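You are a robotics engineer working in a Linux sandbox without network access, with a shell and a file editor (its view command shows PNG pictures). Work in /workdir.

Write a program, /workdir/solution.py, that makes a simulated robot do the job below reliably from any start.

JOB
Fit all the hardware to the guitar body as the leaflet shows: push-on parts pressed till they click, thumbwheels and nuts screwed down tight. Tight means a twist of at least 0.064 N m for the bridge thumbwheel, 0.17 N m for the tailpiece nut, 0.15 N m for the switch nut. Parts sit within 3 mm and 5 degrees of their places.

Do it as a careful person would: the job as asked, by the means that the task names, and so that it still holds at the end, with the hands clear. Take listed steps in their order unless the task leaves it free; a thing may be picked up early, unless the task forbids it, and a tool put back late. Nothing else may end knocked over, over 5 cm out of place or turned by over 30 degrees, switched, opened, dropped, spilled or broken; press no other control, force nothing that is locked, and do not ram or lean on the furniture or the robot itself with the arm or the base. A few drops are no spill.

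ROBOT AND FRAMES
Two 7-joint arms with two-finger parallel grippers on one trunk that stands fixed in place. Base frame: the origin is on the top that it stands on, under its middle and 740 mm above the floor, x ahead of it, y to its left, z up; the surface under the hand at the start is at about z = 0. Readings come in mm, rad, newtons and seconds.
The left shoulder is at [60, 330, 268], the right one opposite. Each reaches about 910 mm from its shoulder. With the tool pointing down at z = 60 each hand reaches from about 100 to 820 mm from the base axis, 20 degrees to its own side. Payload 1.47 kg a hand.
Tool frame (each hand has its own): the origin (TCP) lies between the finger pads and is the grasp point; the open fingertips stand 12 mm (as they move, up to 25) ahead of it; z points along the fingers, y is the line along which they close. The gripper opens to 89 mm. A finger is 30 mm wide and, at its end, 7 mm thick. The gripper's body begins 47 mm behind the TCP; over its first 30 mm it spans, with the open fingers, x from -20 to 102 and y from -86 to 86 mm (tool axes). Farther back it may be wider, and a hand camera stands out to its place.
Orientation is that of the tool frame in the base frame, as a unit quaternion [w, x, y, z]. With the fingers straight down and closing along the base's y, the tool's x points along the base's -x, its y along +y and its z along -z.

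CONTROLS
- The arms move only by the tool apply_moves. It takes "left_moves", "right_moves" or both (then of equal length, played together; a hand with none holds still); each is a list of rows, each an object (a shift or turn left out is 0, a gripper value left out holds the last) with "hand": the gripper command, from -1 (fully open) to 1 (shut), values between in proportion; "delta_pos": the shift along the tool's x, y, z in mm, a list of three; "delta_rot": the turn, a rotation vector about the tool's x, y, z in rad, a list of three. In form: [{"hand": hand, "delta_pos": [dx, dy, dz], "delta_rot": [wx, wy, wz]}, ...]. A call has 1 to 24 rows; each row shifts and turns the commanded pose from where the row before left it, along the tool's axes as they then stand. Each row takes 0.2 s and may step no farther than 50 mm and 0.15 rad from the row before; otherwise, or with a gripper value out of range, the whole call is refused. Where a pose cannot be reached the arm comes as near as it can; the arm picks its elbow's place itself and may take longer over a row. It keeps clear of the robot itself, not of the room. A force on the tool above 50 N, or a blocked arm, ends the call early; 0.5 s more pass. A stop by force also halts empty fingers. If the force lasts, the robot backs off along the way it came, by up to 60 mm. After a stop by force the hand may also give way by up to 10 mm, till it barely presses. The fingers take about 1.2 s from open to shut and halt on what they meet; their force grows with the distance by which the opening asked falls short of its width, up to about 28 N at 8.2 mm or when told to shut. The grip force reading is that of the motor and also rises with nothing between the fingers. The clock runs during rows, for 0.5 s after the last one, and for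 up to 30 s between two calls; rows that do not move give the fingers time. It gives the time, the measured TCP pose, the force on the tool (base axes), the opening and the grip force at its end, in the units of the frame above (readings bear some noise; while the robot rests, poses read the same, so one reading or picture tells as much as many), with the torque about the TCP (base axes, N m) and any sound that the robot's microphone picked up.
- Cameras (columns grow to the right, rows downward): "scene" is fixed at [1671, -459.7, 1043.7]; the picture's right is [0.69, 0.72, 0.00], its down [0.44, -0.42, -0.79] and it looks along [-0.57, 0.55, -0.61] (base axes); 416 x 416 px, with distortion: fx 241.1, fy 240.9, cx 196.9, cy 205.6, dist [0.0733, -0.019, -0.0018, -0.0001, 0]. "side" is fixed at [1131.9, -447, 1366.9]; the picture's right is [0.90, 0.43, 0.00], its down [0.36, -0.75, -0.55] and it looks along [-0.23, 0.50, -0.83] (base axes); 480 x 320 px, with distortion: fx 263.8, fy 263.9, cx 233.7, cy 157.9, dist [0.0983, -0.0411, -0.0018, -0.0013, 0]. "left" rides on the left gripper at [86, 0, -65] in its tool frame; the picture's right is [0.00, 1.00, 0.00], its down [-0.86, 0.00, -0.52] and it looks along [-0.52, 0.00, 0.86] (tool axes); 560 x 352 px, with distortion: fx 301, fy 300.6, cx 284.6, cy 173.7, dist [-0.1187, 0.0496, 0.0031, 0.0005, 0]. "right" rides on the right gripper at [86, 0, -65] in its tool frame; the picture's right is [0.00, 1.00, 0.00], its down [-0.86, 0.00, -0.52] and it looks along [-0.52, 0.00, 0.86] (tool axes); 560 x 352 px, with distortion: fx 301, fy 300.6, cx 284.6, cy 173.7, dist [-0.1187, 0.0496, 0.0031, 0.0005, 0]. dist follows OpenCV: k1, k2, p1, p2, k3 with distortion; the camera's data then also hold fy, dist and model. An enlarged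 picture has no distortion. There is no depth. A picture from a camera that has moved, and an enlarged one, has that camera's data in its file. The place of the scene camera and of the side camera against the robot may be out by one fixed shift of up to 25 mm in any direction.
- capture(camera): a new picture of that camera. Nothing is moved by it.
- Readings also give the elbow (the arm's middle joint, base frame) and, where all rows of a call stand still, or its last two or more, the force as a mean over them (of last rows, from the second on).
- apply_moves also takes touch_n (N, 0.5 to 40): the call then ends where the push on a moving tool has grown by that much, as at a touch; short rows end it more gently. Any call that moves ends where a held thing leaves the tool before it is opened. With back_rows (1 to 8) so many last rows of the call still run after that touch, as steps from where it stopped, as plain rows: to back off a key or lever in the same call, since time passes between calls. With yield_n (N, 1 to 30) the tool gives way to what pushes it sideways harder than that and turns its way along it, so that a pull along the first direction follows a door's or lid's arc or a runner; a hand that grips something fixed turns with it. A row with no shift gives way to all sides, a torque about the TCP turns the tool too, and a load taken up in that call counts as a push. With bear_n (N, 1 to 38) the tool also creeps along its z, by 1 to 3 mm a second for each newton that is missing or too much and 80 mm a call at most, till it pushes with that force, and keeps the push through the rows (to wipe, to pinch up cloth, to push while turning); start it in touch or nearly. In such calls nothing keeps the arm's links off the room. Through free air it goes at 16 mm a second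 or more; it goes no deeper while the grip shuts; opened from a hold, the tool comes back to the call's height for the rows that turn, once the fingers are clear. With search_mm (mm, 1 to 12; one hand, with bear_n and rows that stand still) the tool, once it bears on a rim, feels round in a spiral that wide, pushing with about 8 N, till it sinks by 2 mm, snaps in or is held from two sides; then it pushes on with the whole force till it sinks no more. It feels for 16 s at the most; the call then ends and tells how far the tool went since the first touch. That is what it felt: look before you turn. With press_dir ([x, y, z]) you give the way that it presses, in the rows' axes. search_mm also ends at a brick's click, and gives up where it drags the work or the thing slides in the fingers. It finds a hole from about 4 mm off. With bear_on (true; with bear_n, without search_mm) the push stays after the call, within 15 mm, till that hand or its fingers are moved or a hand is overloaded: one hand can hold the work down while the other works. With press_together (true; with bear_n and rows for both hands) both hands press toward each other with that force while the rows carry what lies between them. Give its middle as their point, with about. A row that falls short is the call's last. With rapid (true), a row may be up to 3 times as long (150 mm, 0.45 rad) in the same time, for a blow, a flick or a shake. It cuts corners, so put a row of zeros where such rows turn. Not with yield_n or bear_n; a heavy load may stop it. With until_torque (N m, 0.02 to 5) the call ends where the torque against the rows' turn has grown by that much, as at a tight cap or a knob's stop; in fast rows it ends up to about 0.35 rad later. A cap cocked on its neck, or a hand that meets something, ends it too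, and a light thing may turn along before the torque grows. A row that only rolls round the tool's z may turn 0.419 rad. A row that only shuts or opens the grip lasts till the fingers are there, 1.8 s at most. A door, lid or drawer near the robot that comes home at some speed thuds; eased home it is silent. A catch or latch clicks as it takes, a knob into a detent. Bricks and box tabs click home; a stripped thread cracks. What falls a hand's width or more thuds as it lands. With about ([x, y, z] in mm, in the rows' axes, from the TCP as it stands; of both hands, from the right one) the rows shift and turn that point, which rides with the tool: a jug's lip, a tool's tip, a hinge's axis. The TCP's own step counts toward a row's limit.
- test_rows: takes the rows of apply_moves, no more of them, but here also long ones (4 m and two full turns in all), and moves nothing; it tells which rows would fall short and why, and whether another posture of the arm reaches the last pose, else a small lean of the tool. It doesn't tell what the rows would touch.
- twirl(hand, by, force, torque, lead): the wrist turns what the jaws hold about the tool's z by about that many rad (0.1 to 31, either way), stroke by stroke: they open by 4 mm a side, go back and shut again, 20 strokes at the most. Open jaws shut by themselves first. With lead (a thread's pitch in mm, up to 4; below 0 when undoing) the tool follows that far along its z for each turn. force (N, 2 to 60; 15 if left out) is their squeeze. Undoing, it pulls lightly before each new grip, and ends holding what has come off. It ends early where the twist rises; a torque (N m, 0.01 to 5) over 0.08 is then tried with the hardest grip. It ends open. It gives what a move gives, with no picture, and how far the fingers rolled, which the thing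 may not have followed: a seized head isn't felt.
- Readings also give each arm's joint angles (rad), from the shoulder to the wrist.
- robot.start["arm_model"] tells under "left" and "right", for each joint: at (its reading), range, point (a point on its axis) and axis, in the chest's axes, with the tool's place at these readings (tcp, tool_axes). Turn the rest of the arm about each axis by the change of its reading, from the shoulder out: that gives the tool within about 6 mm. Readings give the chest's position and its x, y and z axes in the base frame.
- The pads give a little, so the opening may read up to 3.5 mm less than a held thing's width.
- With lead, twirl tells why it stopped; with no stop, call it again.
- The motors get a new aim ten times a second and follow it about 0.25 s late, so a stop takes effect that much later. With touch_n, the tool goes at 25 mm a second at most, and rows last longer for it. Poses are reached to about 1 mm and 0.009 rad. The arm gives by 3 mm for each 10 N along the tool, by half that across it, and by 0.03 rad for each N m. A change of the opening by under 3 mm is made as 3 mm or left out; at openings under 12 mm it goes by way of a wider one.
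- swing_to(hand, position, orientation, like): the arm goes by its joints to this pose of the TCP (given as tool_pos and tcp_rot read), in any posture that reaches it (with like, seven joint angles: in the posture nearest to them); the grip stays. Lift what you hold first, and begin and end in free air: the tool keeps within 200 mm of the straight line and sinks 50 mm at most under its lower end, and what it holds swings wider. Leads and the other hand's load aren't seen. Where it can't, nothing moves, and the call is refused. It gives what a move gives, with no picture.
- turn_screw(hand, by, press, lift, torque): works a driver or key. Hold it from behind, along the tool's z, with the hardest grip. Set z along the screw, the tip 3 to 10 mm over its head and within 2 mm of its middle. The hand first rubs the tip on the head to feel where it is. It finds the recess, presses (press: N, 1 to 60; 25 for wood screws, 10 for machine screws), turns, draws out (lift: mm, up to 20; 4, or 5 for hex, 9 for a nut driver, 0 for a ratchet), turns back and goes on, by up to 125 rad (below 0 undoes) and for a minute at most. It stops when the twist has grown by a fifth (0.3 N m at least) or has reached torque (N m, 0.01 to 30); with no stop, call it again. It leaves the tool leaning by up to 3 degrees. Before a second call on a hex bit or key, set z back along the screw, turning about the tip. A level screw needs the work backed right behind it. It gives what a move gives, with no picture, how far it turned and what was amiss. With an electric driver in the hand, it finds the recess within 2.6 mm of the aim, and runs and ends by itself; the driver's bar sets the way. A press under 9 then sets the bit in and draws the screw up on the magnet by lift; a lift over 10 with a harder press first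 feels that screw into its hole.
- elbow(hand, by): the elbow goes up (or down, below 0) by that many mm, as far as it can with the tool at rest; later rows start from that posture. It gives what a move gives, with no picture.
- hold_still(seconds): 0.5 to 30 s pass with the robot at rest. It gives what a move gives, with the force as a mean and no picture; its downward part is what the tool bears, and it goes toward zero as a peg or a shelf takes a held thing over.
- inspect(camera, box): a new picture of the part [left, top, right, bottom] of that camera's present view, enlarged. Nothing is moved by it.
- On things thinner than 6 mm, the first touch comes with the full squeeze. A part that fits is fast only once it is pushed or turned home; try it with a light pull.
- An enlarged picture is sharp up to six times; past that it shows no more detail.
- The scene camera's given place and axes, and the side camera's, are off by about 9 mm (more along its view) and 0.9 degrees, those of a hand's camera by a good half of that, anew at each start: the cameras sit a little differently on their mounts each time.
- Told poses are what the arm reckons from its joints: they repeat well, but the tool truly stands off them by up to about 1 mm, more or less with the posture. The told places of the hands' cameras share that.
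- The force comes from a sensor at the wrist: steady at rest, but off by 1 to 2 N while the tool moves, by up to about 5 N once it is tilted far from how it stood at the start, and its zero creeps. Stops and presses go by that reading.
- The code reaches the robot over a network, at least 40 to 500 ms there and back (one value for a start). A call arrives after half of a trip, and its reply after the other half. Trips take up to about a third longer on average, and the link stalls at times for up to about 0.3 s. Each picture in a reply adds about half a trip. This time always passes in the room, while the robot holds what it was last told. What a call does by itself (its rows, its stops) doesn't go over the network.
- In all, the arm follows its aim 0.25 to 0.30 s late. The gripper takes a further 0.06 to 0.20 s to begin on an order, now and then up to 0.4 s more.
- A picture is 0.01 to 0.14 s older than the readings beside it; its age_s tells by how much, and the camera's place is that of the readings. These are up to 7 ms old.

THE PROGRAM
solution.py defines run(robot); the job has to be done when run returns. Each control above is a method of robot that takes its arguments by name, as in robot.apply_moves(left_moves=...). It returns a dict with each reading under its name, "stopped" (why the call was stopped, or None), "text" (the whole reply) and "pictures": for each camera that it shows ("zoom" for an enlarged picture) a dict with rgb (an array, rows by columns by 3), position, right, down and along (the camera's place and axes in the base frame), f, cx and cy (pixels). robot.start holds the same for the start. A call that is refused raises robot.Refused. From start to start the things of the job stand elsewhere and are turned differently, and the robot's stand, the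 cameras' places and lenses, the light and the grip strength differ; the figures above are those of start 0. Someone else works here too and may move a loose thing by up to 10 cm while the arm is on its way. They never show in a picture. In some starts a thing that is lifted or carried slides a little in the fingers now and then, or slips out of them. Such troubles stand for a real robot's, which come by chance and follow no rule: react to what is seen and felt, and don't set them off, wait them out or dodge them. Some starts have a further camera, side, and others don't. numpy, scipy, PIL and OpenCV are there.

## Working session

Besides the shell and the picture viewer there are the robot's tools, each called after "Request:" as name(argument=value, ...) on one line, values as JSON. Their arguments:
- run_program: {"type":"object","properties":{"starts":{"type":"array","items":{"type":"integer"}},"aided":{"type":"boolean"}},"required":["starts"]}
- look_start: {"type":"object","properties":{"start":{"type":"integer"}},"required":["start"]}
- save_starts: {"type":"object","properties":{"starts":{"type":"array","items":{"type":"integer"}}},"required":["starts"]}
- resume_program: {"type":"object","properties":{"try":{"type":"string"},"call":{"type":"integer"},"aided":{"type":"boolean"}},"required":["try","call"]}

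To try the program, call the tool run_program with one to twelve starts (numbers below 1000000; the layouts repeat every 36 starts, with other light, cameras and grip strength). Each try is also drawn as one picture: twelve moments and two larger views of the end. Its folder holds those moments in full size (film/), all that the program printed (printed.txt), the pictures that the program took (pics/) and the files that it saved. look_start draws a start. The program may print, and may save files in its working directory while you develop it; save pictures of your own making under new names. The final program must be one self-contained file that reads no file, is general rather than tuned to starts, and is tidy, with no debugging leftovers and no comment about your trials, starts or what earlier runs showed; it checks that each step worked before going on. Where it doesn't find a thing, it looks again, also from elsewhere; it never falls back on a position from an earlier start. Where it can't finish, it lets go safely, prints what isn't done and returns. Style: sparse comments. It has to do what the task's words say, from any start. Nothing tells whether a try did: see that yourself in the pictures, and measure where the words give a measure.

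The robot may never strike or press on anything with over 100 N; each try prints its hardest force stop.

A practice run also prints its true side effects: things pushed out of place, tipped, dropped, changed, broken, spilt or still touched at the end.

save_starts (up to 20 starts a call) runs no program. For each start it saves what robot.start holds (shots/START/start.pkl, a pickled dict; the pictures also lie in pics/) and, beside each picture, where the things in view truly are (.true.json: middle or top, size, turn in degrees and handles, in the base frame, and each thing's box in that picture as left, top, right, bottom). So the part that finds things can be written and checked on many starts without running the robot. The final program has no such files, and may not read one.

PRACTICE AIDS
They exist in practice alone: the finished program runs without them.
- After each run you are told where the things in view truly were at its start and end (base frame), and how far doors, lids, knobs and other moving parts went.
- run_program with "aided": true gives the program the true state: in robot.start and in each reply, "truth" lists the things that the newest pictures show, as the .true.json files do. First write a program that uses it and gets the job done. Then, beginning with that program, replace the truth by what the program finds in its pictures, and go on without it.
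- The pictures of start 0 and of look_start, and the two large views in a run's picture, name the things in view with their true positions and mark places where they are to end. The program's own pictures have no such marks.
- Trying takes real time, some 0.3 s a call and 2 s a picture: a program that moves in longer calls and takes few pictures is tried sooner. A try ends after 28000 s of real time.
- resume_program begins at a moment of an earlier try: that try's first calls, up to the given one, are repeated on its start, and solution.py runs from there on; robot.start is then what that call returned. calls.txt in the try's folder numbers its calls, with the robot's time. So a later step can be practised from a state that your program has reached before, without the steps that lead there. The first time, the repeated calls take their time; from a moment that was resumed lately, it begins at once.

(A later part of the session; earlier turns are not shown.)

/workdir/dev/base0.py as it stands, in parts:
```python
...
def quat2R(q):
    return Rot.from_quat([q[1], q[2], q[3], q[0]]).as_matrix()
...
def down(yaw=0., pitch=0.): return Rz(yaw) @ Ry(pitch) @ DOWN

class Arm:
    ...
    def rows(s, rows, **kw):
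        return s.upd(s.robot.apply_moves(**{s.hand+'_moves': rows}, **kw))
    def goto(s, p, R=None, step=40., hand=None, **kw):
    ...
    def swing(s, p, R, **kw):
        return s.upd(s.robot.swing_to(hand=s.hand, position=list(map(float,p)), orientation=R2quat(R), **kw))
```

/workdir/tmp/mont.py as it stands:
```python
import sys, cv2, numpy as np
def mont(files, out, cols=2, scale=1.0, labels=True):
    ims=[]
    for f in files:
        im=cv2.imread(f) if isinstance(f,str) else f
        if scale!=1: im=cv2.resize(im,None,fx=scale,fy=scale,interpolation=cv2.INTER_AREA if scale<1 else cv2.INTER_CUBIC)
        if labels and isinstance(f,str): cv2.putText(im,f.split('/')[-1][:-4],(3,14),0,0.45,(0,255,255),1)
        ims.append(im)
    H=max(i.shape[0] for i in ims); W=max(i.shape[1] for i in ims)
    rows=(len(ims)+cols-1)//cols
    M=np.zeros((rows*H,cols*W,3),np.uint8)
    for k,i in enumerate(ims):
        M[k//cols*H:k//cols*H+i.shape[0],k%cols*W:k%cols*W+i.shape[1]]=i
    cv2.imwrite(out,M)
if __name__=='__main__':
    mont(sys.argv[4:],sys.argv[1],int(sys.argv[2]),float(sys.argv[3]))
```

Request:
run_program(starts=[0])

```text
start 0: the program ran to its end; ended at 9 s after 14 calls; force stops 0; side effects: none; picture: runs/005_start0/film.png
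truly, at the start (base frame, mm): guitar body middle [539.0, -35.0, 35.0], turned 93.0 degrees; saddle bridge middle [337.0, 301.0, 7.0], turned -180.0 degrees; tailpiece middle [438.0, 377.0, 15.0], turned 90.0 degrees; switch washer middle [520.0, 255.0, 19.0], turned 90.0 degrees; black pickup middle [659.0, -312.0, 22.0], turned -19.0 degrees; pickup ring middle [512.0, -319.0, 12.0], turned 87.0 degrees; cream pickup middle [613.0, -411.0, 22.0], turned 82.0 degrees; pickup ring middle [498.0, -441.0, 12.0], turned -167.0 degrees; bridge thumbwheel middle [520.0, 315.0, 12.0], turned 90.0 degrees; tailpiece nut middle [420.0, 266.0, 16.0], turned 131.0 degrees; bridge thumbwheel middle [534.0, 379.0, 12.0], turned 34.0 degrees; tailpiece nut middle [463.0, 264.0, 16.0], turned -104.0 degrees; volume knob middle [583.0, 264.0, 17.0], turned -42.0 degrees; volume knob middle [398.0, 461.0, 9.0], turned 62.0 degrees; tone knob middle [616.0, 346.0, 17.0], turned -65.0 degrees; tone knob middle [609.0, 474.0, 9.0], turned -96.0 degrees
truly, at the end (base frame, mm): guitar body middle [539.0, -35.0, 35.0], turned 93.0 degrees; saddle bridge middle [337.0, 301.0, 7.0], turned -180.0 degrees; tailpiece middle [438.0, 377.0, 15.0], turned 90.0 degrees; switch washer middle [520.0, 255.0, 19.0], turned 90.0 degrees; black pickup middle [659.0, -312.0, 22.0], turned -19.0 degrees; pickup ring middle [512.0, -319.0, 12.0], turned 87.0 degrees; cream pickup middle [613.0, -411.0, 22.0], turned 82.0 degrees; pickup ring middle [498.0, -441.0, 12.0], turned -167.0 degrees; bridge thumbwheel middle [520.0, 315.0, 12.0], turned 90.0 degrees; tailpiece nut middle [420.0, 266.0, 16.0], turned 131.0 degrees; bridge thumbwheel middle [534.0, 379.0, 12.0], turned 34.0 degrees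; tailpiece nut middle [463.0, 264.0, 16.0], turned -104.0 degrees; volume knob middle [583.0, 264.0, 17.0], turned -42.0 degrees; volume knob middle [398.0, 461.0, 9.0], turned 62.0 degrees; tone knob middle [616.0, 346.0, 17.0], turned -65.0 degrees; tone knob middle [609.0, 474.0, 9.0], turned -96.0 degrees
time: 7.2
left_tool_pos: [393.9, 242.8, 286.7]
left_tcp_rot: [0.002, -0.001, 1.0, -0.001]
left_wrist_force: [0.0, 0.0, 0.1]
left_moment: [0.0, 0.01, 0.0]
left_grip_width: 88.9
left_grasp_force: 0.1
left_joint angles: [1.398, -0.784, -0.836, 2.272, -0.555, 1.473, -2.347]
left_elbow: [67.1, 516.0, 500.1]
right_tool_pos: [429.7, -10.0, 230.2]
right_tcp_rot: [0.001, 0.985, 0.003, -0.174]
right_wrist_force: [-0.4, 0.4, -0.3]
right_moment: [-0.07, -0.05, 0.02]
right_grip_width: 88.9
right_grasp_force: 0.1
right_joint angles: [0.398, 0.305, 0.255, 1.637, 0.133, 1.494, 0.62]
right_elbow: [181.1, -265.1, 532.1]
right joints allow a turn about the tool's z of: [2.443, -4.538]
chest position: [-0.0, 0.0, 267.9]
chest axes: [[1.0, 0.0, 0.0], [0.0, 1.0, 0.0], [0.0, 0.0, 1.0]]
```

```bash
cd /workdir; ls runs/005_start0/pics/*.png; python3 tmp/mont.py tmp/a.png 2 1.3 runs/005_start0/pics/00[1-9]_right.png runs/005_start0/pics/014_zoom.png
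```

```text
runs/005_start0/pics/000_left.png
runs/005_start0/pics/000_right.png
runs/005_start0/pics/000_scene.png
runs/005_start0/pics/000_side.png
runs/005_start0/pics/005_right.png
runs/005_start0/pics/006_zoom.png
runs/005_start0/pics/007_zoom.png
runs/005_start0/pics/008_zoom.png
runs/005_start0/pics/009_zoom.png
runs/005_start0/pics/010_zoom.png
runs/005_start0/pics/011_zoom.png
runs/005_start0/pics/012_zoom.png
runs/005_start0/pics/013_zoom.png
runs/005_start0/pics/014_zoom.png
runs/005_start0/pics/015_zoom.png
```

View /workdir/tmp/a.png

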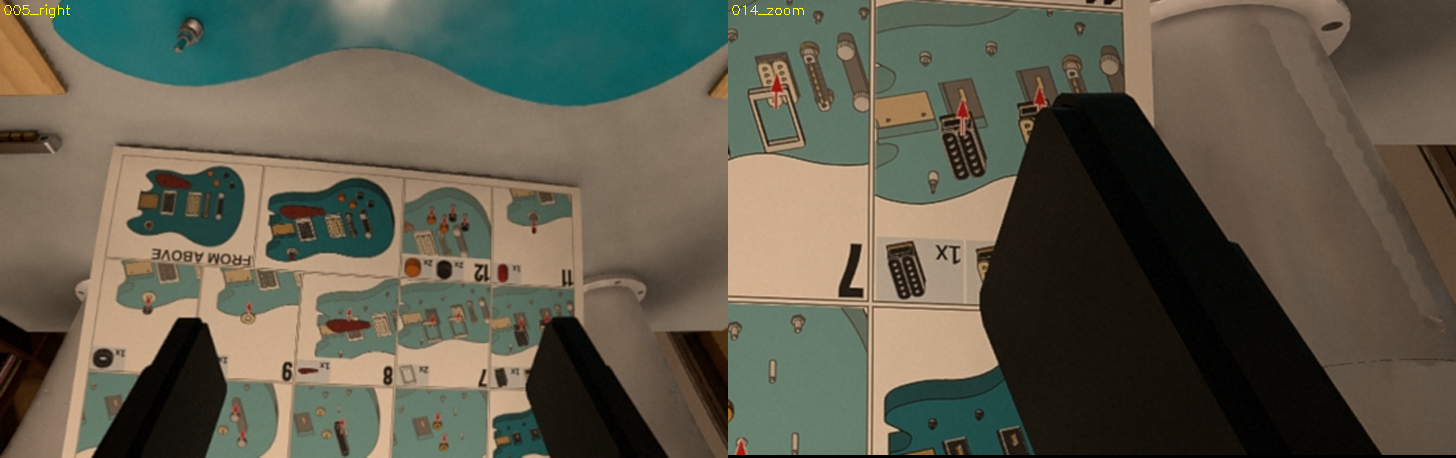

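```bash
cd /workdir; cat dev/base0.py > solution.py; cat >> solution.py <<'EOF'
def run(robot):
    L, R = Arm(robot,'left'), Arm(robot,'right')
    R.goto([450,-200,280], down(-1.5))
    R.goto([450,-30,300], down(-3.13))
    r=R.goto([430,10,310], down(-3.14,-0.75))
    p=robot.capture(camera='right')['pictures']['right']
    for y0 in (10,90,170):
        for x0 in (100,200,300):
            robot.inspect(camera='right', box=[x0,y0,x0+140,y0+88])
EOF
```

```text
(no output)
```

Request:
run_program(starts=[0])

```text
start 0: the program ran to its end; ended at 10 s after 13 calls; force stops 0; side effects: none; picture: runs/006_start0/film.png
truly, at the start (base frame, mm): guitar body middle [539.0, -35.0, 35.0], turned 93.0 degrees; saddle bridge middle [337.0, 301.0, 7.0], turned -180.0 degrees; tailpiece middle [438.0, 377.0, 15.0], turned 90.0 degrees; switch washer middle [520.0, 255.0, 19.0], turned 90.0 degrees; black pickup middle [659.0, -312.0, 22.0], turned -19.0 degrees; pickup ring middle [512.0, -319.0, 12.0], turned 87.0 degrees; cream pickup middle [613.0, -411.0, 22.0], turned 82.0 degrees; pickup ring middle [498.0, -441.0, 12.0], turned -167.0 degrees; bridge thumbwheel middle [520.0, 315.0, 12.0], turned 90.0 degrees; tailpiece nut middle [420.0, 266.0, 16.0], turned 131.0 degrees; bridge thumbwheel middle [534.0, 379.0, 12.0], turned 34.0 degrees; tailpiece nut middle [463.0, 264.0, 16.0], turned -104.0 degrees; volume knob middle [583.0, 264.0, 17.0], turned -42.0 degrees; volume knob middle [398.0, 461.0, 9.0], turned 62.0 degrees; tone knob middle [616.0, 346.0, 17.0], turned -65.0 degrees; tone knob middle [609.0, 474.0, 9.0], turned -96.0 degrees
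truly, at the end (base frame, mm): guitar body middle [539.0, -35.0, 35.0], turned 93.0 degrees; saddle bridge middle [337.0, 301.0, 7.0], turned -180.0 degrees; tailpiece middle [438.0, 377.0, 15.0], turned 90.0 degrees; switch washer middle [520.0, 255.0, 19.0], turned 90.0 degrees; black pickup middle [659.0, -312.0, 22.0], turned -19.0 degrees; pickup ring middle [512.0, -319.0, 12.0], turned 87.0 degrees; cream pickup middle [613.0, -411.0, 22.0], turned 82.0 degrees; pickup ring middle [498.0, -441.0, 12.0], turned -167.0 degrees; bridge thumbwheel middle [520.0, 315.0, 12.0], turned 90.0 degrees; tailpiece nut middle [420.0, 266.0, 16.0], turned 131.0 degrees; bridge thumbwheel middle [534.0, 379.0, 12.0], turned 34.0 degrees; tailpiece nut middle [463.0, 264.0, 16.0], turned -104.0 degrees; volume knob middle [583.0, 264.0, 17.0], turned -42.0 degrees; volume knob middle [398.0, 461.0, 9.0], turned 62.0 degrees; tone knob middle [616.0, 346.0, 17.0], turned -65.0 degrees; tone knob middle [609.0, 474.0, 9.0], turned -96.0 degrees
```

```bash
cd /workdir; python3 -c "
import sys; sys.path.insert(0,'tmp')
from mont import *
import glob
fs=sorted(glob.glob('runs/006_start0/pics/*_zoom.png'))
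mont([cv2.imread(f)[::-1,::-1].copy() for f in fs[::-1]],'tmp/a.png',3,1.15)
"
```

```text
(no output)
```

View /workdir/tmp/a.png

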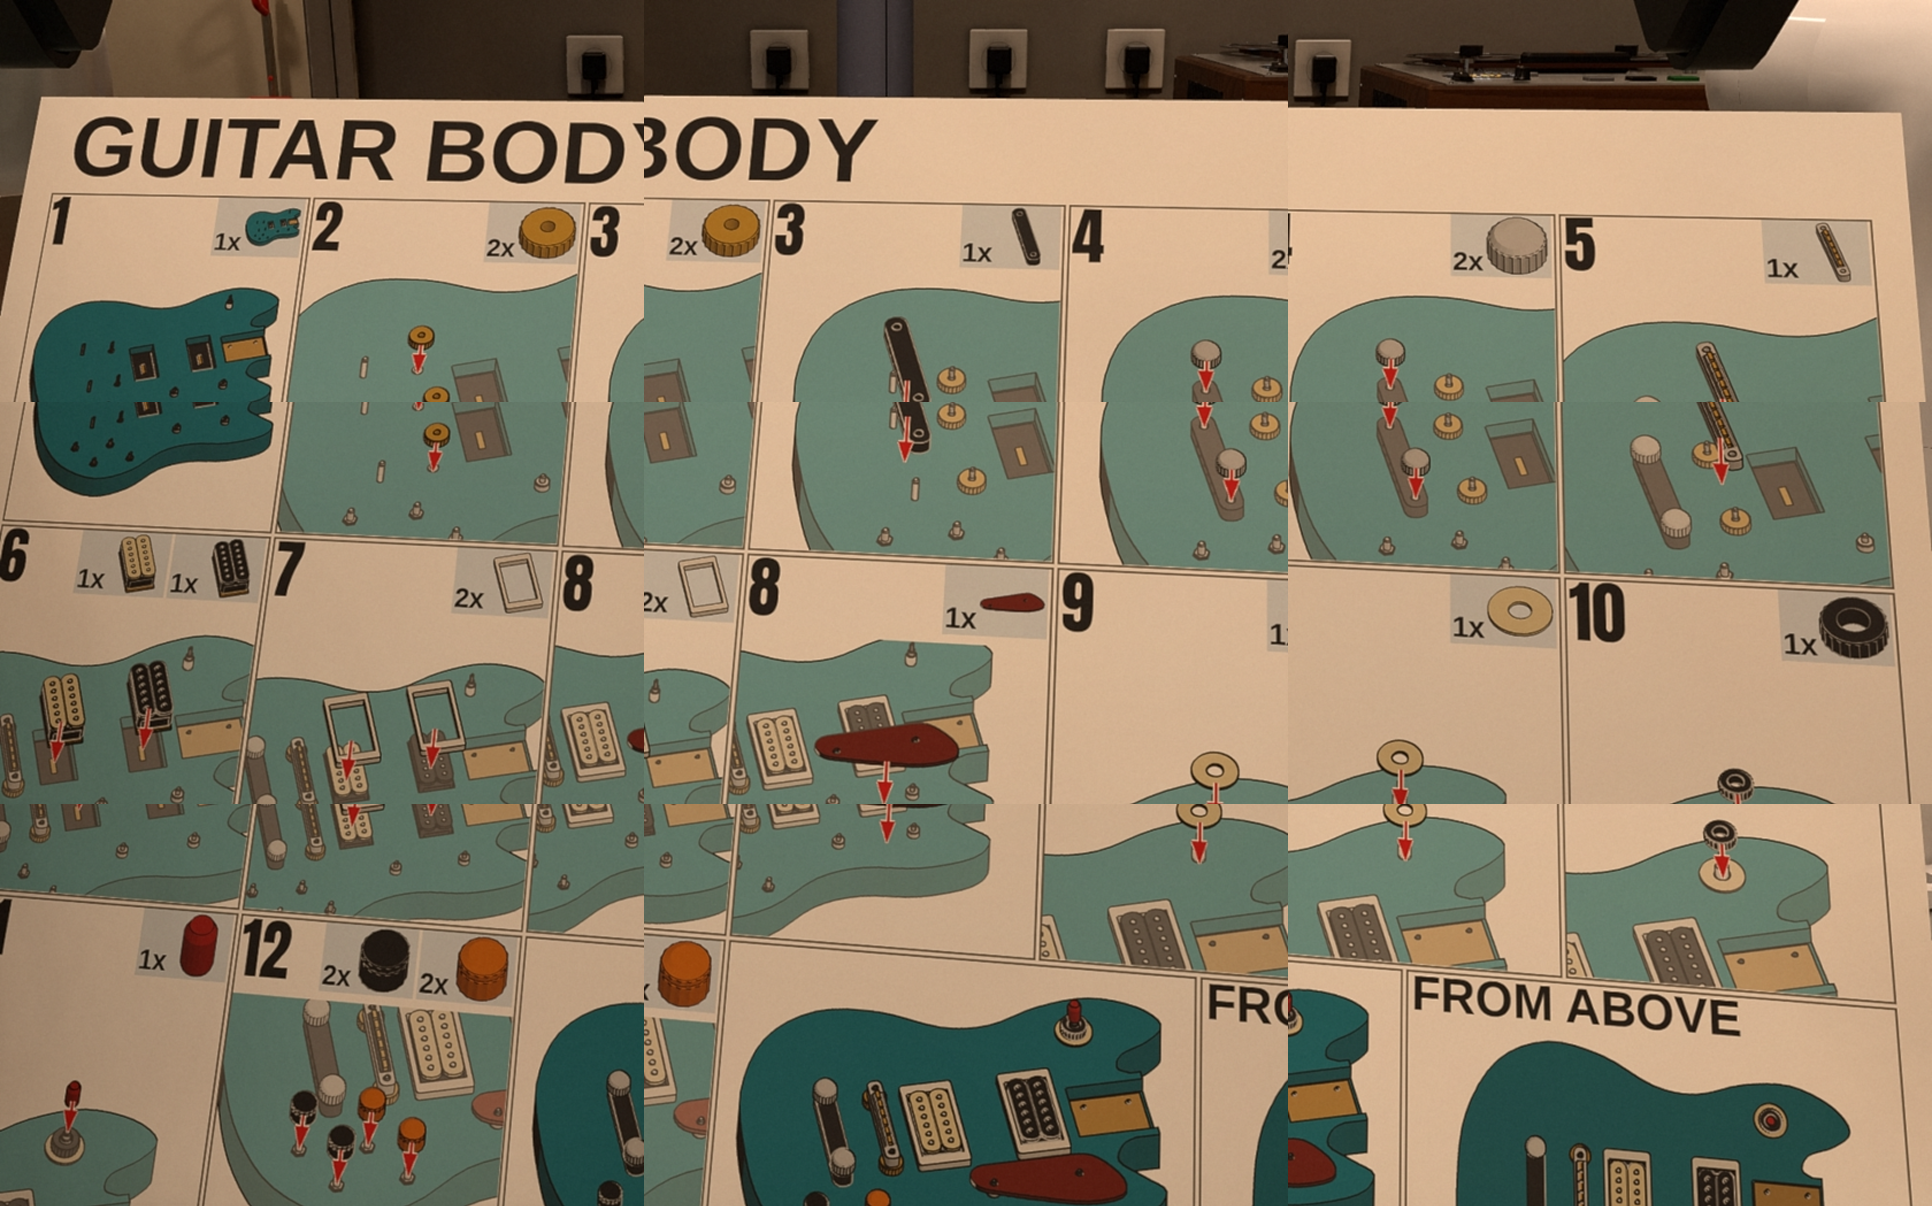

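```bash
cd /workdir; python3 - <<'EOF'
import pickle, numpy as np, sys
sys.path.insert(0,'dev')
from base0 import *
np.set_printoptions(precision=3,suppress=True,linewidth=200)
for s in range(0,36,4):
    d=pickle.load(open(f'shots/{s}/start.pkl','rb'))
    for h in ('left','right'):
        p=d['pictures'][h]; R=quat2R(d[h+'_tcp_rot']); t=np.array(d[h+'_tool_pos'])
        print(s,h,R.T@(p['position']-t),R.T@p['right'],R.T@p['along'],p['f'],p['fy'],p['cx'],p['cy'],p['dist'], d['arm_model'][h]['point'][0])
print([ (s,list(pickle.load(open(f'shots/{s}/start.pkl','rb'))['pictures'])) for s in range(36) if 'side' not in pickle.load(open(f'shots/{s}/start.pkl','rb'))['pictures']])
EOF
cat dev/base0.py > solution.py; cat >> solution.py <<'EOF'
def proj(pic, P):
    d=np.array(P,float)-pic['position']; x=d@pic['right']/(d@pic['along']); y=d@pic['down']/(d@pic['along'])
    k=pic.get('dist',[0]*5); r2=x*x+y*y; s=1+k[0]*r2+k[1]*r2*r2
    return np.array([pic['cx']+pic['f']*x*s, pic['cy']+pic['f']*y*s])
def zoom(robot,A,P,mm):
    R=A.R; pic=dict(robot.start['pictures'][A.hand]); pic['position']=A.p+R@[86,0,-65]; pic['right']=R@[0,1,0]; pic['down']=R@[-.857,0,-.516]; pic['along']=R@[-.516,0,.857]
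    c=proj(pic,P); w=max(47,mm/2*300/((np.array(P)-pic['position'])@pic['along'])); h=w*352/560
    r=robot.inspect(camera=A.hand, box=[int(max(0,c[0]-w)),int(max(0,c[1]-h)),int(min(560,c[0]+w)),int(min(352,c[1]+h))])
    print([t['name'] for t in r['truth']] if isinstance(r.get('truth'),list) else r.get('truth'))
def run(robot):
    L, R = Arm(robot,'left'), Arm(robot,'right')
    for P,mm in [((440,265,16),100),((520,255,15),70),((520,315,12),50),((575,315,12),50),((583,264,17),60),((438,377,15),150),((337,301,7),120),((448,465,5),50),((505,470,5),50),((609,474,9),60)]:
        L.goto([P[0]-40,P[1],90],down(0)); zoom(robot,L,P,mm)
    L.goto([400,400,250])
    for P,mm in [((659,-312,22),140),((613,-411,22),140),((512,-319,12),160),((420,-380,15),200),((505,-140,55),100),((590,-140,55),100),((640,-140,55),130),((540,-45,40),150),((540,50,40),150),((625,20,50),130),((440,100,55),70)]:
        R.goto([P[0]-40,P[1],110],down(0)); zoom(robot,R,P,mm)
EOF
```

```text
0 left [ 85.673  -1.058 -64.869] [-0.002  1.    -0.001] [-0.517  0.     0.856] 301.0 300.6 284.6 173.7 [-0.119  0.05   0.003  0.001  0.   ] [60.0, 330.0, 0.0]
0 right [ 86.4  -0.1 -64.4] [-0.001  1.    -0.   ] [-0.516 -0.     0.857] 301.0 300.6 284.6 173.7 [-0.119  0.05   0.003  0.001  0.   ] [60.0, -330.0, 0.0]
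4 left [ 87.5    -0.53  -64.999] [0.    1.    0.001] [-0.517 -0.001  0.856] 301.0 300.6 284.6 173.7 [-0.119  0.05   0.003  0.001  0.   ] [60.0, 330.0, 0.0]
4 right [ 86.272   0.227 -64.573] [0.    1.    0.001] [-0.516 -0.001  0.857] 301.0 300.6 284.6 173.7 [-0.119  0.05   0.003  0.001  0.   ] [60.0, -330.0, 0.0]
8 left [ 87.3     0.37  -65.101] [ 0.001  1.    -0.   ] [-0.516  0.001  0.856] 301.0 300.6 284.6 173.7 [-0.119  0.05   0.003  0.001  0.   ] [60.0, 330.0, 0.0]
8 right [ 85.9     0.157 -64.4  ] [0.001 1.    0.001] [-0.517  0.     0.856] 301.0 300.6 284.6 173.7 [-0.119  0.05   0.003  0.001  0.   ] [60.0, -330.0, 0.0]
12 left [ 85.2   -0.17 -65.1 ] [-0.001  1.    -0.   ] [-0.517 -0.     0.856] 301.0 300.6 284.6 173.7 [-0.119  0.05   0.003  0.001  0.   ] [60.0, 330.0, 0.0]
12 right [ 86.399  -0.473 -64.6  ] [-0.001  1.     0.   ] [-0.517 -0.001  0.856] 301.0 300.6 284.6 173.7 [-0.119  0.05   0.003  0.001  0.   ] [60.0, -330.0, 0.0]
16 left [ 85.6   0.3 -64.8] [-0.001  1.    -0.002] [-0.518  0.002  0.856] 301.0 300.6 284.6 173.7 [-0.119  0.05   0.003  0.001  0.   ] [60.0, 330.0, 0.0]
16 right [ 86.3  -0.2 -64.8] [-0.     1.    -0.002] [-0.518  0.002  0.855] 301.0 300.6 284.6 173.7 [-0.119  0.05   0.003  0.001  0.   ] [60.0, -330.0, 0.0]
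20 left [ 87.    0.6 -65. ] [-0.001  1.     0.   ] [-0.517 -0.     0.856] 301.0 300.6 284.6 173.7 [-0.119  0.05   0.003  0.001  0.   ] [60.0, 330.0, 0.0]
20 right [ 86.071   0.4   -64.372] [-0.  1. -0.] [-0.517  0.     0.856] 301.0 300.6 284.6 173.7 [-0.119  0.05   0.003  0.001  0.   ] [60.0, -330.0, 0.0]
24 left [ 85.301   0.329 -64.8  ] [0.001 1.    0.001] [-0.517 -0.     0.856] 301.0 300.6 284.6 173.7 [-0.119  0.05   0.003  0.001  0.   ] [60.0, 330.0, 0.0]
24 right [ 86.3  -0.4 -64.4] [-0.001  1.    -0.   ] [-0.517 -0.     0.856] 301.0 300.6 284.6 173.7 [-0.119  0.05   0.003  0.001  0.   ] [60.0, -330.0, 0.0]
28 left [ 85.031   0.76  -64.729] [0.002 1.    0.002] [-0.517 -0.001  0.856] 301.0 300.6 284.6 173.7 [-0.119  0.05   0.003  0.001  0.   ] [60.0, 330.0, 0.0]
28 right [ 86.3  -0.4 -64.4] [0.001 1.    0.002] [-0.517 -0.001  0.856] 301.0 300.6 284.6 173.7 [-0.119  0.05   0.003  0.001  0.   ] [60.0, -330.0, 0.0]
32 left [ 85.5  -0.5 -65. ] [0. 1. 0.] [-0.516  0.     0.856] 301.0 300.6 284.6 173.7 [-0.119  0.05   0.003  0.001  0.   ] [60.0, 330.0, 0.0]
32 right [ 86.3  -0.2 -64.5] [-0.  1.  0.] [-0.517 -0.     0.856] 301.0 300.6 284.6 173.7 [-0.119  0.05   0.003  0.001  0.   ] [60.0, -330.0, 0.0]
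[]
```

Request:
run_program(starts=[0], aided=true)

```text
start 0: the program ran to its end; ended at 38 s after 43 calls; force stops 0; side effects: none; picture: runs/007_start0/film.png
truly, at the start (base frame, mm): guitar body middle [539.0, -35.0, 35.0], turned 93.0 degrees; saddle bridge middle [337.0, 301.0, 7.0], turned -180.0 degrees; tailpiece middle [438.0, 377.0, 15.0], turned 90.0 degrees; switch washer middle [520.0, 255.0, 19.0], turned 90.0 degrees; black pickup middle [659.0, -312.0, 22.0], turned -19.0 degrees; pickup ring middle [512.0, -319.0, 12.0], turned 87.0 degrees; cream pickup middle [613.0, -411.0, 22.0], turned 82.0 degrees; pickup ring middle [498.0, -441.0, 12.0], turned -167.0 degrees; bridge thumbwheel middle [520.0, 315.0, 12.0], turned 90.0 degrees; tailpiece nut middle [420.0, 266.0, 16.0], turned 131.0 degrees; bridge thumbwheel middle [534.0, 379.0, 12.0], turned 34.0 degrees; tailpiece nut middle [463.0, 264.0, 16.0], turned -104.0 degrees; volume knob middle [583.0, 264.0, 17.0], turned -42.0 degrees; volume knob middle [398.0, 461.0, 9.0], turned 62.0 degrees; tone knob middle [616.0, 346.0, 17.0], turned -65.0 degrees; tone knob middle [609.0, 474.0, 9.0], turned -96.0 degrees
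truly, at the end (base frame, mm): guitar body middle [539.0, -35.0, 35.0], turned 93.0 degrees; saddle bridge middle [337.0, 301.0, 7.0], turned -180.0 degrees; tailpiece middle [438.0, 377.0, 15.0], turned 90.0 degrees; switch washer middle [520.0, 255.0, 19.0], turned 90.0 degrees; black pickup middle [659.0, -312.0, 22.0], turned -19.0 degrees; pickup ring middle [512.0, -319.0, 12.0], turned 87.0 degrees; cream pickup middle [613.0, -411.0, 22.0], turned 82.0 degrees; pickup ring middle [498.0, -441.0, 12.0], turned -167.0 degrees; bridge thumbwheel middle [520.0, 315.0, 12.0], turned 90.0 degrees; tailpiece nut middle [420.0, 266.0, 16.0], turned 131.0 degrees; bridge thumbwheel middle [534.0, 379.0, 12.0], turned 34.0 degrees; tailpiece nut middle [463.0, 264.0, 16.0], turned -104.0 degrees; volume knob middle [583.0, 264.0, 17.0], turned -42.0 degrees; volume knob middle [398.0, 461.0, 9.0], turned 62.0 degrees; tone knob middle [616.0, 346.0, 17.0], turned -65.0 degrees; tone knob middle [609.0, 474.0, 9.0], turned -96.0 degrees
pickup', 'pickup ring', 'cream pickup', 'pickup ring', 'bridge thumbwheel', 'tailpiece nut', 'bridge thumbwheel', 'tailpiece nut', 'volume knob', 'volume knob', 'tone knob', 'tone knob']
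['guitar body', 'saddle bridge', 'tailpiece', 'switch washer', 'black pickup', 'pickup ring', 'cream pickup', 'pickup ring', 'bridge thumbwheel', 'tailpiece nut', 'bridge thumbwheel', 'tailpiece nut', 'volume knob', 'volume knob', 'tone knob', 'tone knob']
['guitar body', 'saddle bridge', 'tailpiece', 'switch washer', 'black pickup', 'pickup ring', 'cream pickup', 'pickup ring', 'bridge thumbwheel', 'tailpiece nut', 'bridge thumbwheel', 'tailpiece nut', 'volume knob', 'volume knob', 'tone knob', 'tone knob']
['guitar body', 'saddle bridge', 'tailpiece', 'switch washer', 'black pickup', 'pickup ring', 'cream pickup', 'pickup ring', 'bridge thumbwheel', 'tailpiece nut', 'bridge thumbwheel', 'tailpiece nut', 'volume knob', 'volume knob', 'tone knob', 'tone knob']
['guitar body', 'saddle bridge', 'tailpiece', 'switch washer', 'black pickup', 'pickup ring', 'cream pickup', 'pickup ring', 'bridge thumbwheel', 'tailpiece nut', 'bridge thumbwheel', 'tailpiece nut', 'volume knob', 'volume knob', 'tone knob', 'tone knob']
['guitar body', 'saddle bridge', 'tailpiece', 'switch washer', 'black pickup', 'pickup ring', 'cream pickup', 'pickup ring', 'bridge thumbwheel', 'tailpiece nut', 'bridge thumbwheel', 'tailpiece nut', 'volume knob', 'volume knob', 'tone knob', 'tone knob']
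['guitar body', 'saddle bridge', 'tailpiece', 'switch washer', 'black pickup', 'pickup ring', 'cream pickup', 'pickup ring', 'bridge thumbwheel', 'tailpiece nut', 'bridge thumbwheel', 'tailpiece nut', 'volume knob', 'volume knob', 'tone knob', 'tone knob']
['guitar body', 'saddle bridge', 'tailpiece', 'switch washer', 'black pickup', 'pickup ring', 'cream pickup', 'pickup ring', 'bridge thumbwheel', 'tailpiece nut', 'bridge thumbwheel', 'tailpiece nut', 'volume knob', 'volume knob', 'tone knob', 'tone knob']
['guitar body', 'saddle bridge', 'tailpiece', 'switch washer', 'black pickup', 'pickup ring', 'cream pickup', 'pickup ring', 'bridge thumbwheel', 'tailpiece nut', 'bridge thumbwheel', 'tailpiece nut', 'volume knob', 'volume knob', 'tone knob', 'tone knob']
['guitar body', 'saddle bridge', 'tailpiece', 'switch washer', 'black pickup', 'pickup ring', 'cream pickup', 'pickup ring', 'bridge thumbwheel', 'tailpiece nut', 'bridge thumbwheel', 'tailpiece nut', 'volume knob', 'volume knob', 'tone knob', 'tone knob']
```

```bash
cd /workdir; fs=(runs/007_start0/pics/*_zoom.png); python3 tmp/mont.py tmp/a.png 3 1 ${fs[@]:0:10}; python3 tmp/mont.py tmp/b.png 3 1 ${fs[@]:10:11}
```

```text
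(no output)
```

View /workdir/tmp/a.png

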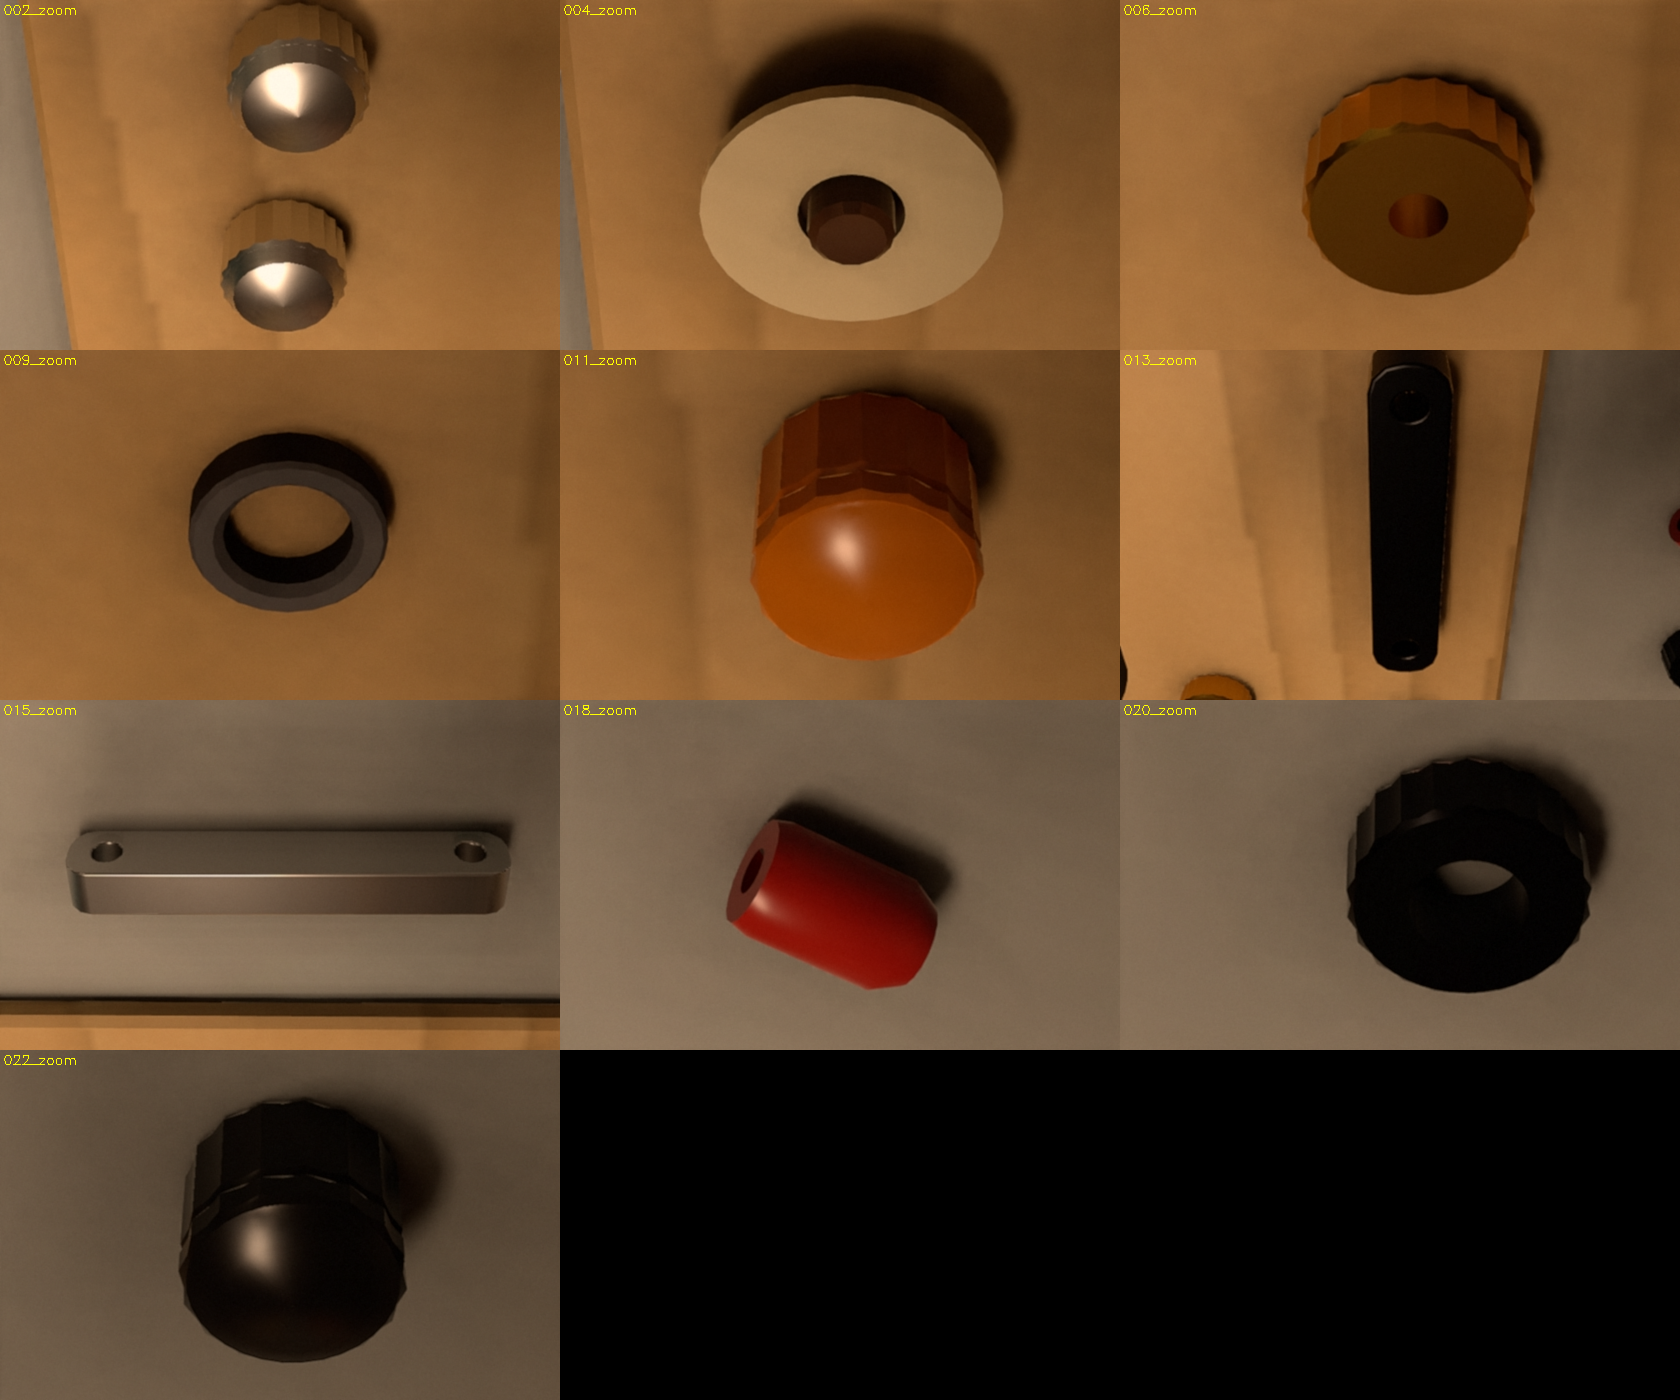

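View /workdir/tmp/b.png

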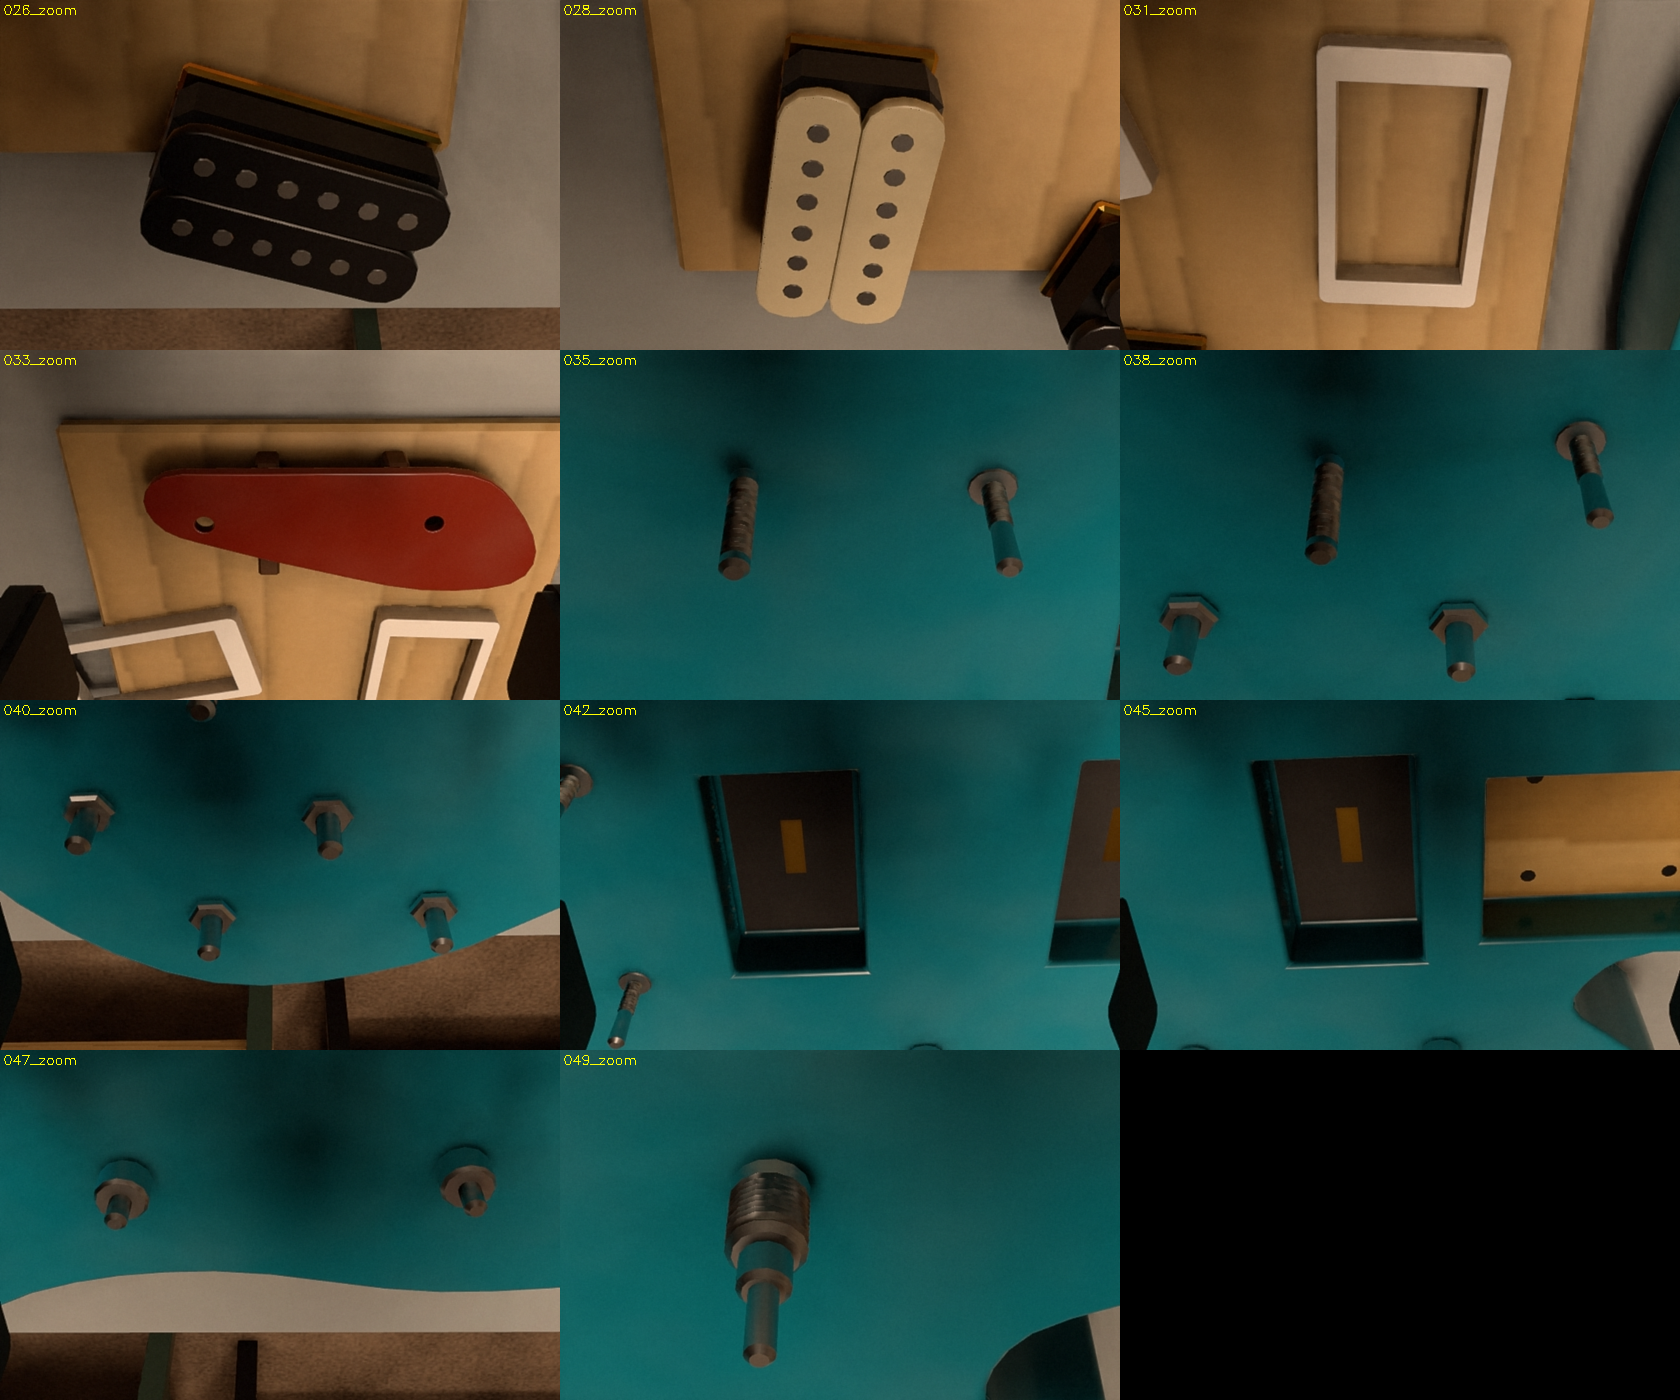

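```bash
cd /workdir; cat >> dev/base0.py <<'EOF'

SIDE={'left':1,'right':-1}
def canon(robot, hand, p, R):
    """joint angles with the arm in one vertical plane"""
    from scipy.optimize import least_squares
    m=robot.start['arm_model'][hand]; at=np.array(m['at']); pts=np.array(m['point']); ax=np.array(m['axis']); ax/=np.linalg.norm(ax,axis=1)[:,None]
    c=np.array(robot.start['chest position'])
    def fk(q):
        P=np.array(m['tcp']); A=np.array(m['tool_axes']).T
        for i in range(6,-1,-1):
            Q=Rot.from_rotvec(ax[i]*(q[i]-at[i])).as_matrix(); P=pts[i]+Q@(P-pts[i]); A=Q@A
        return P+c,A
    def res(q):
        P,A=fk(q); return np.r_[(P-p)/200, Rot.from_matrix(A@R.T).as_rotvec(), 0.05*q[2]]
    az=math.atan2(p[1]-330*SIDE[hand],p[0]-60)*ax[0][2]
    best=None
    lo,hi=np.array(m['range']).T
    for q7 in (-2,0,2):
        s=least_squares(res,[az,0,0,1.8,0,1.3,q7],bounds=(lo+.01,hi-.01))
        if best is None or s.cost<best.cost: best=s
    return best.x.tolist(), best.cost
LOG=[]
def shot(robot,A,box=None,tag=''):
    r=robot.capture(camera=A.hand) if box is None else robot.inspect(camera=A.hand,box=box)
    p=dict(r['pictures'][A.hand if box is None else 'zoom']); p.update(hand=A.hand,tp=A.p,tR=A.R,q=A.q,w=A.w,tag=tag); LOG.append(p); return p
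def dump(name='log.pkl'): pickle.dump(LOG,open(name,'wb'))
EOF
cat dev/base0.py > solution.py; cat >> solution.py <<'EOF'
np.set_printoptions(precision=3,suppress=True,linewidth=200)
def run(robot):
    L, R = Arm(robot,'left'), Arm(robot,'right')
    for A,p in ((L,[400,400,280]),(R,[400,-400,280])):
        q,c=canon(robot,A.hand,np.array(p),down(np.pi)); print(np.array(q),c)
        r=A.swing(p,down(np.pi),like=q); print(A.p,A.q,r['time'])
    print(r['text'])
    for d in ([0,0,0],[0,0,0],[0.2,0,0],[0.2,0,0],[0.2,0,0],[0.2,0,0],[-0.2,0,0],[-0.2,0,0],[-0.2,0,0],[0,0.5,0],[0,0.5,0],[0,-.5,0],[0,0,1],[0,0,1],[0,0,-1],[10,0,0],[-10,0,0],[40,0,0],[0,0,0],[-40,0,0],[0,0,0]):
        r=R.rows([{'delta_pos':d}]); print(d,R.p,r['right_tcp_rot'],R.F,r['time'])
    G=np.array([539,-35,45.])
    for A in (R,L):
        s=SIDE[A.hand]
        for (tx,ty) in ((560,-110),(540,30),(480,70)) if s<0 else ((520,-70),(540,40),(470,80)):
            az=math.atan2(ty-330*s,tx-60)
            for k,dy in enumerate((-2.2,-1.1,0,1.1,2.2)):
                yaw=az+np.pi+dy; Rm=down(yaw,0.25*(k%2)); 
                al=Rm@[-.516,0,.857]; cam=np.array([tx,ty,45.])-al*(200+20*k); p=cam-Rm@[86,0,-65]
                if k==0:
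                    A.goto([p[0],p[1],220],down(az+np.pi))
                A.goto(p,Rm); print(A.hand,p,A.p-p,A.q)
                shot(robot,A,[30,0,530,290])
                if k==2: shot(robot,A)
        A.goto([400,400*s,280],down(np.pi))
    for h in (-1,-.5,0,.4,.7,1):
        for A in (R,L):
            A.rows([{'hand':h}]); print(h,A.w,A.r[A.hand+'_grasp_force']); shot(robot,A,tag='finger')
    dump()
EOF
```

```text
(no output)
```

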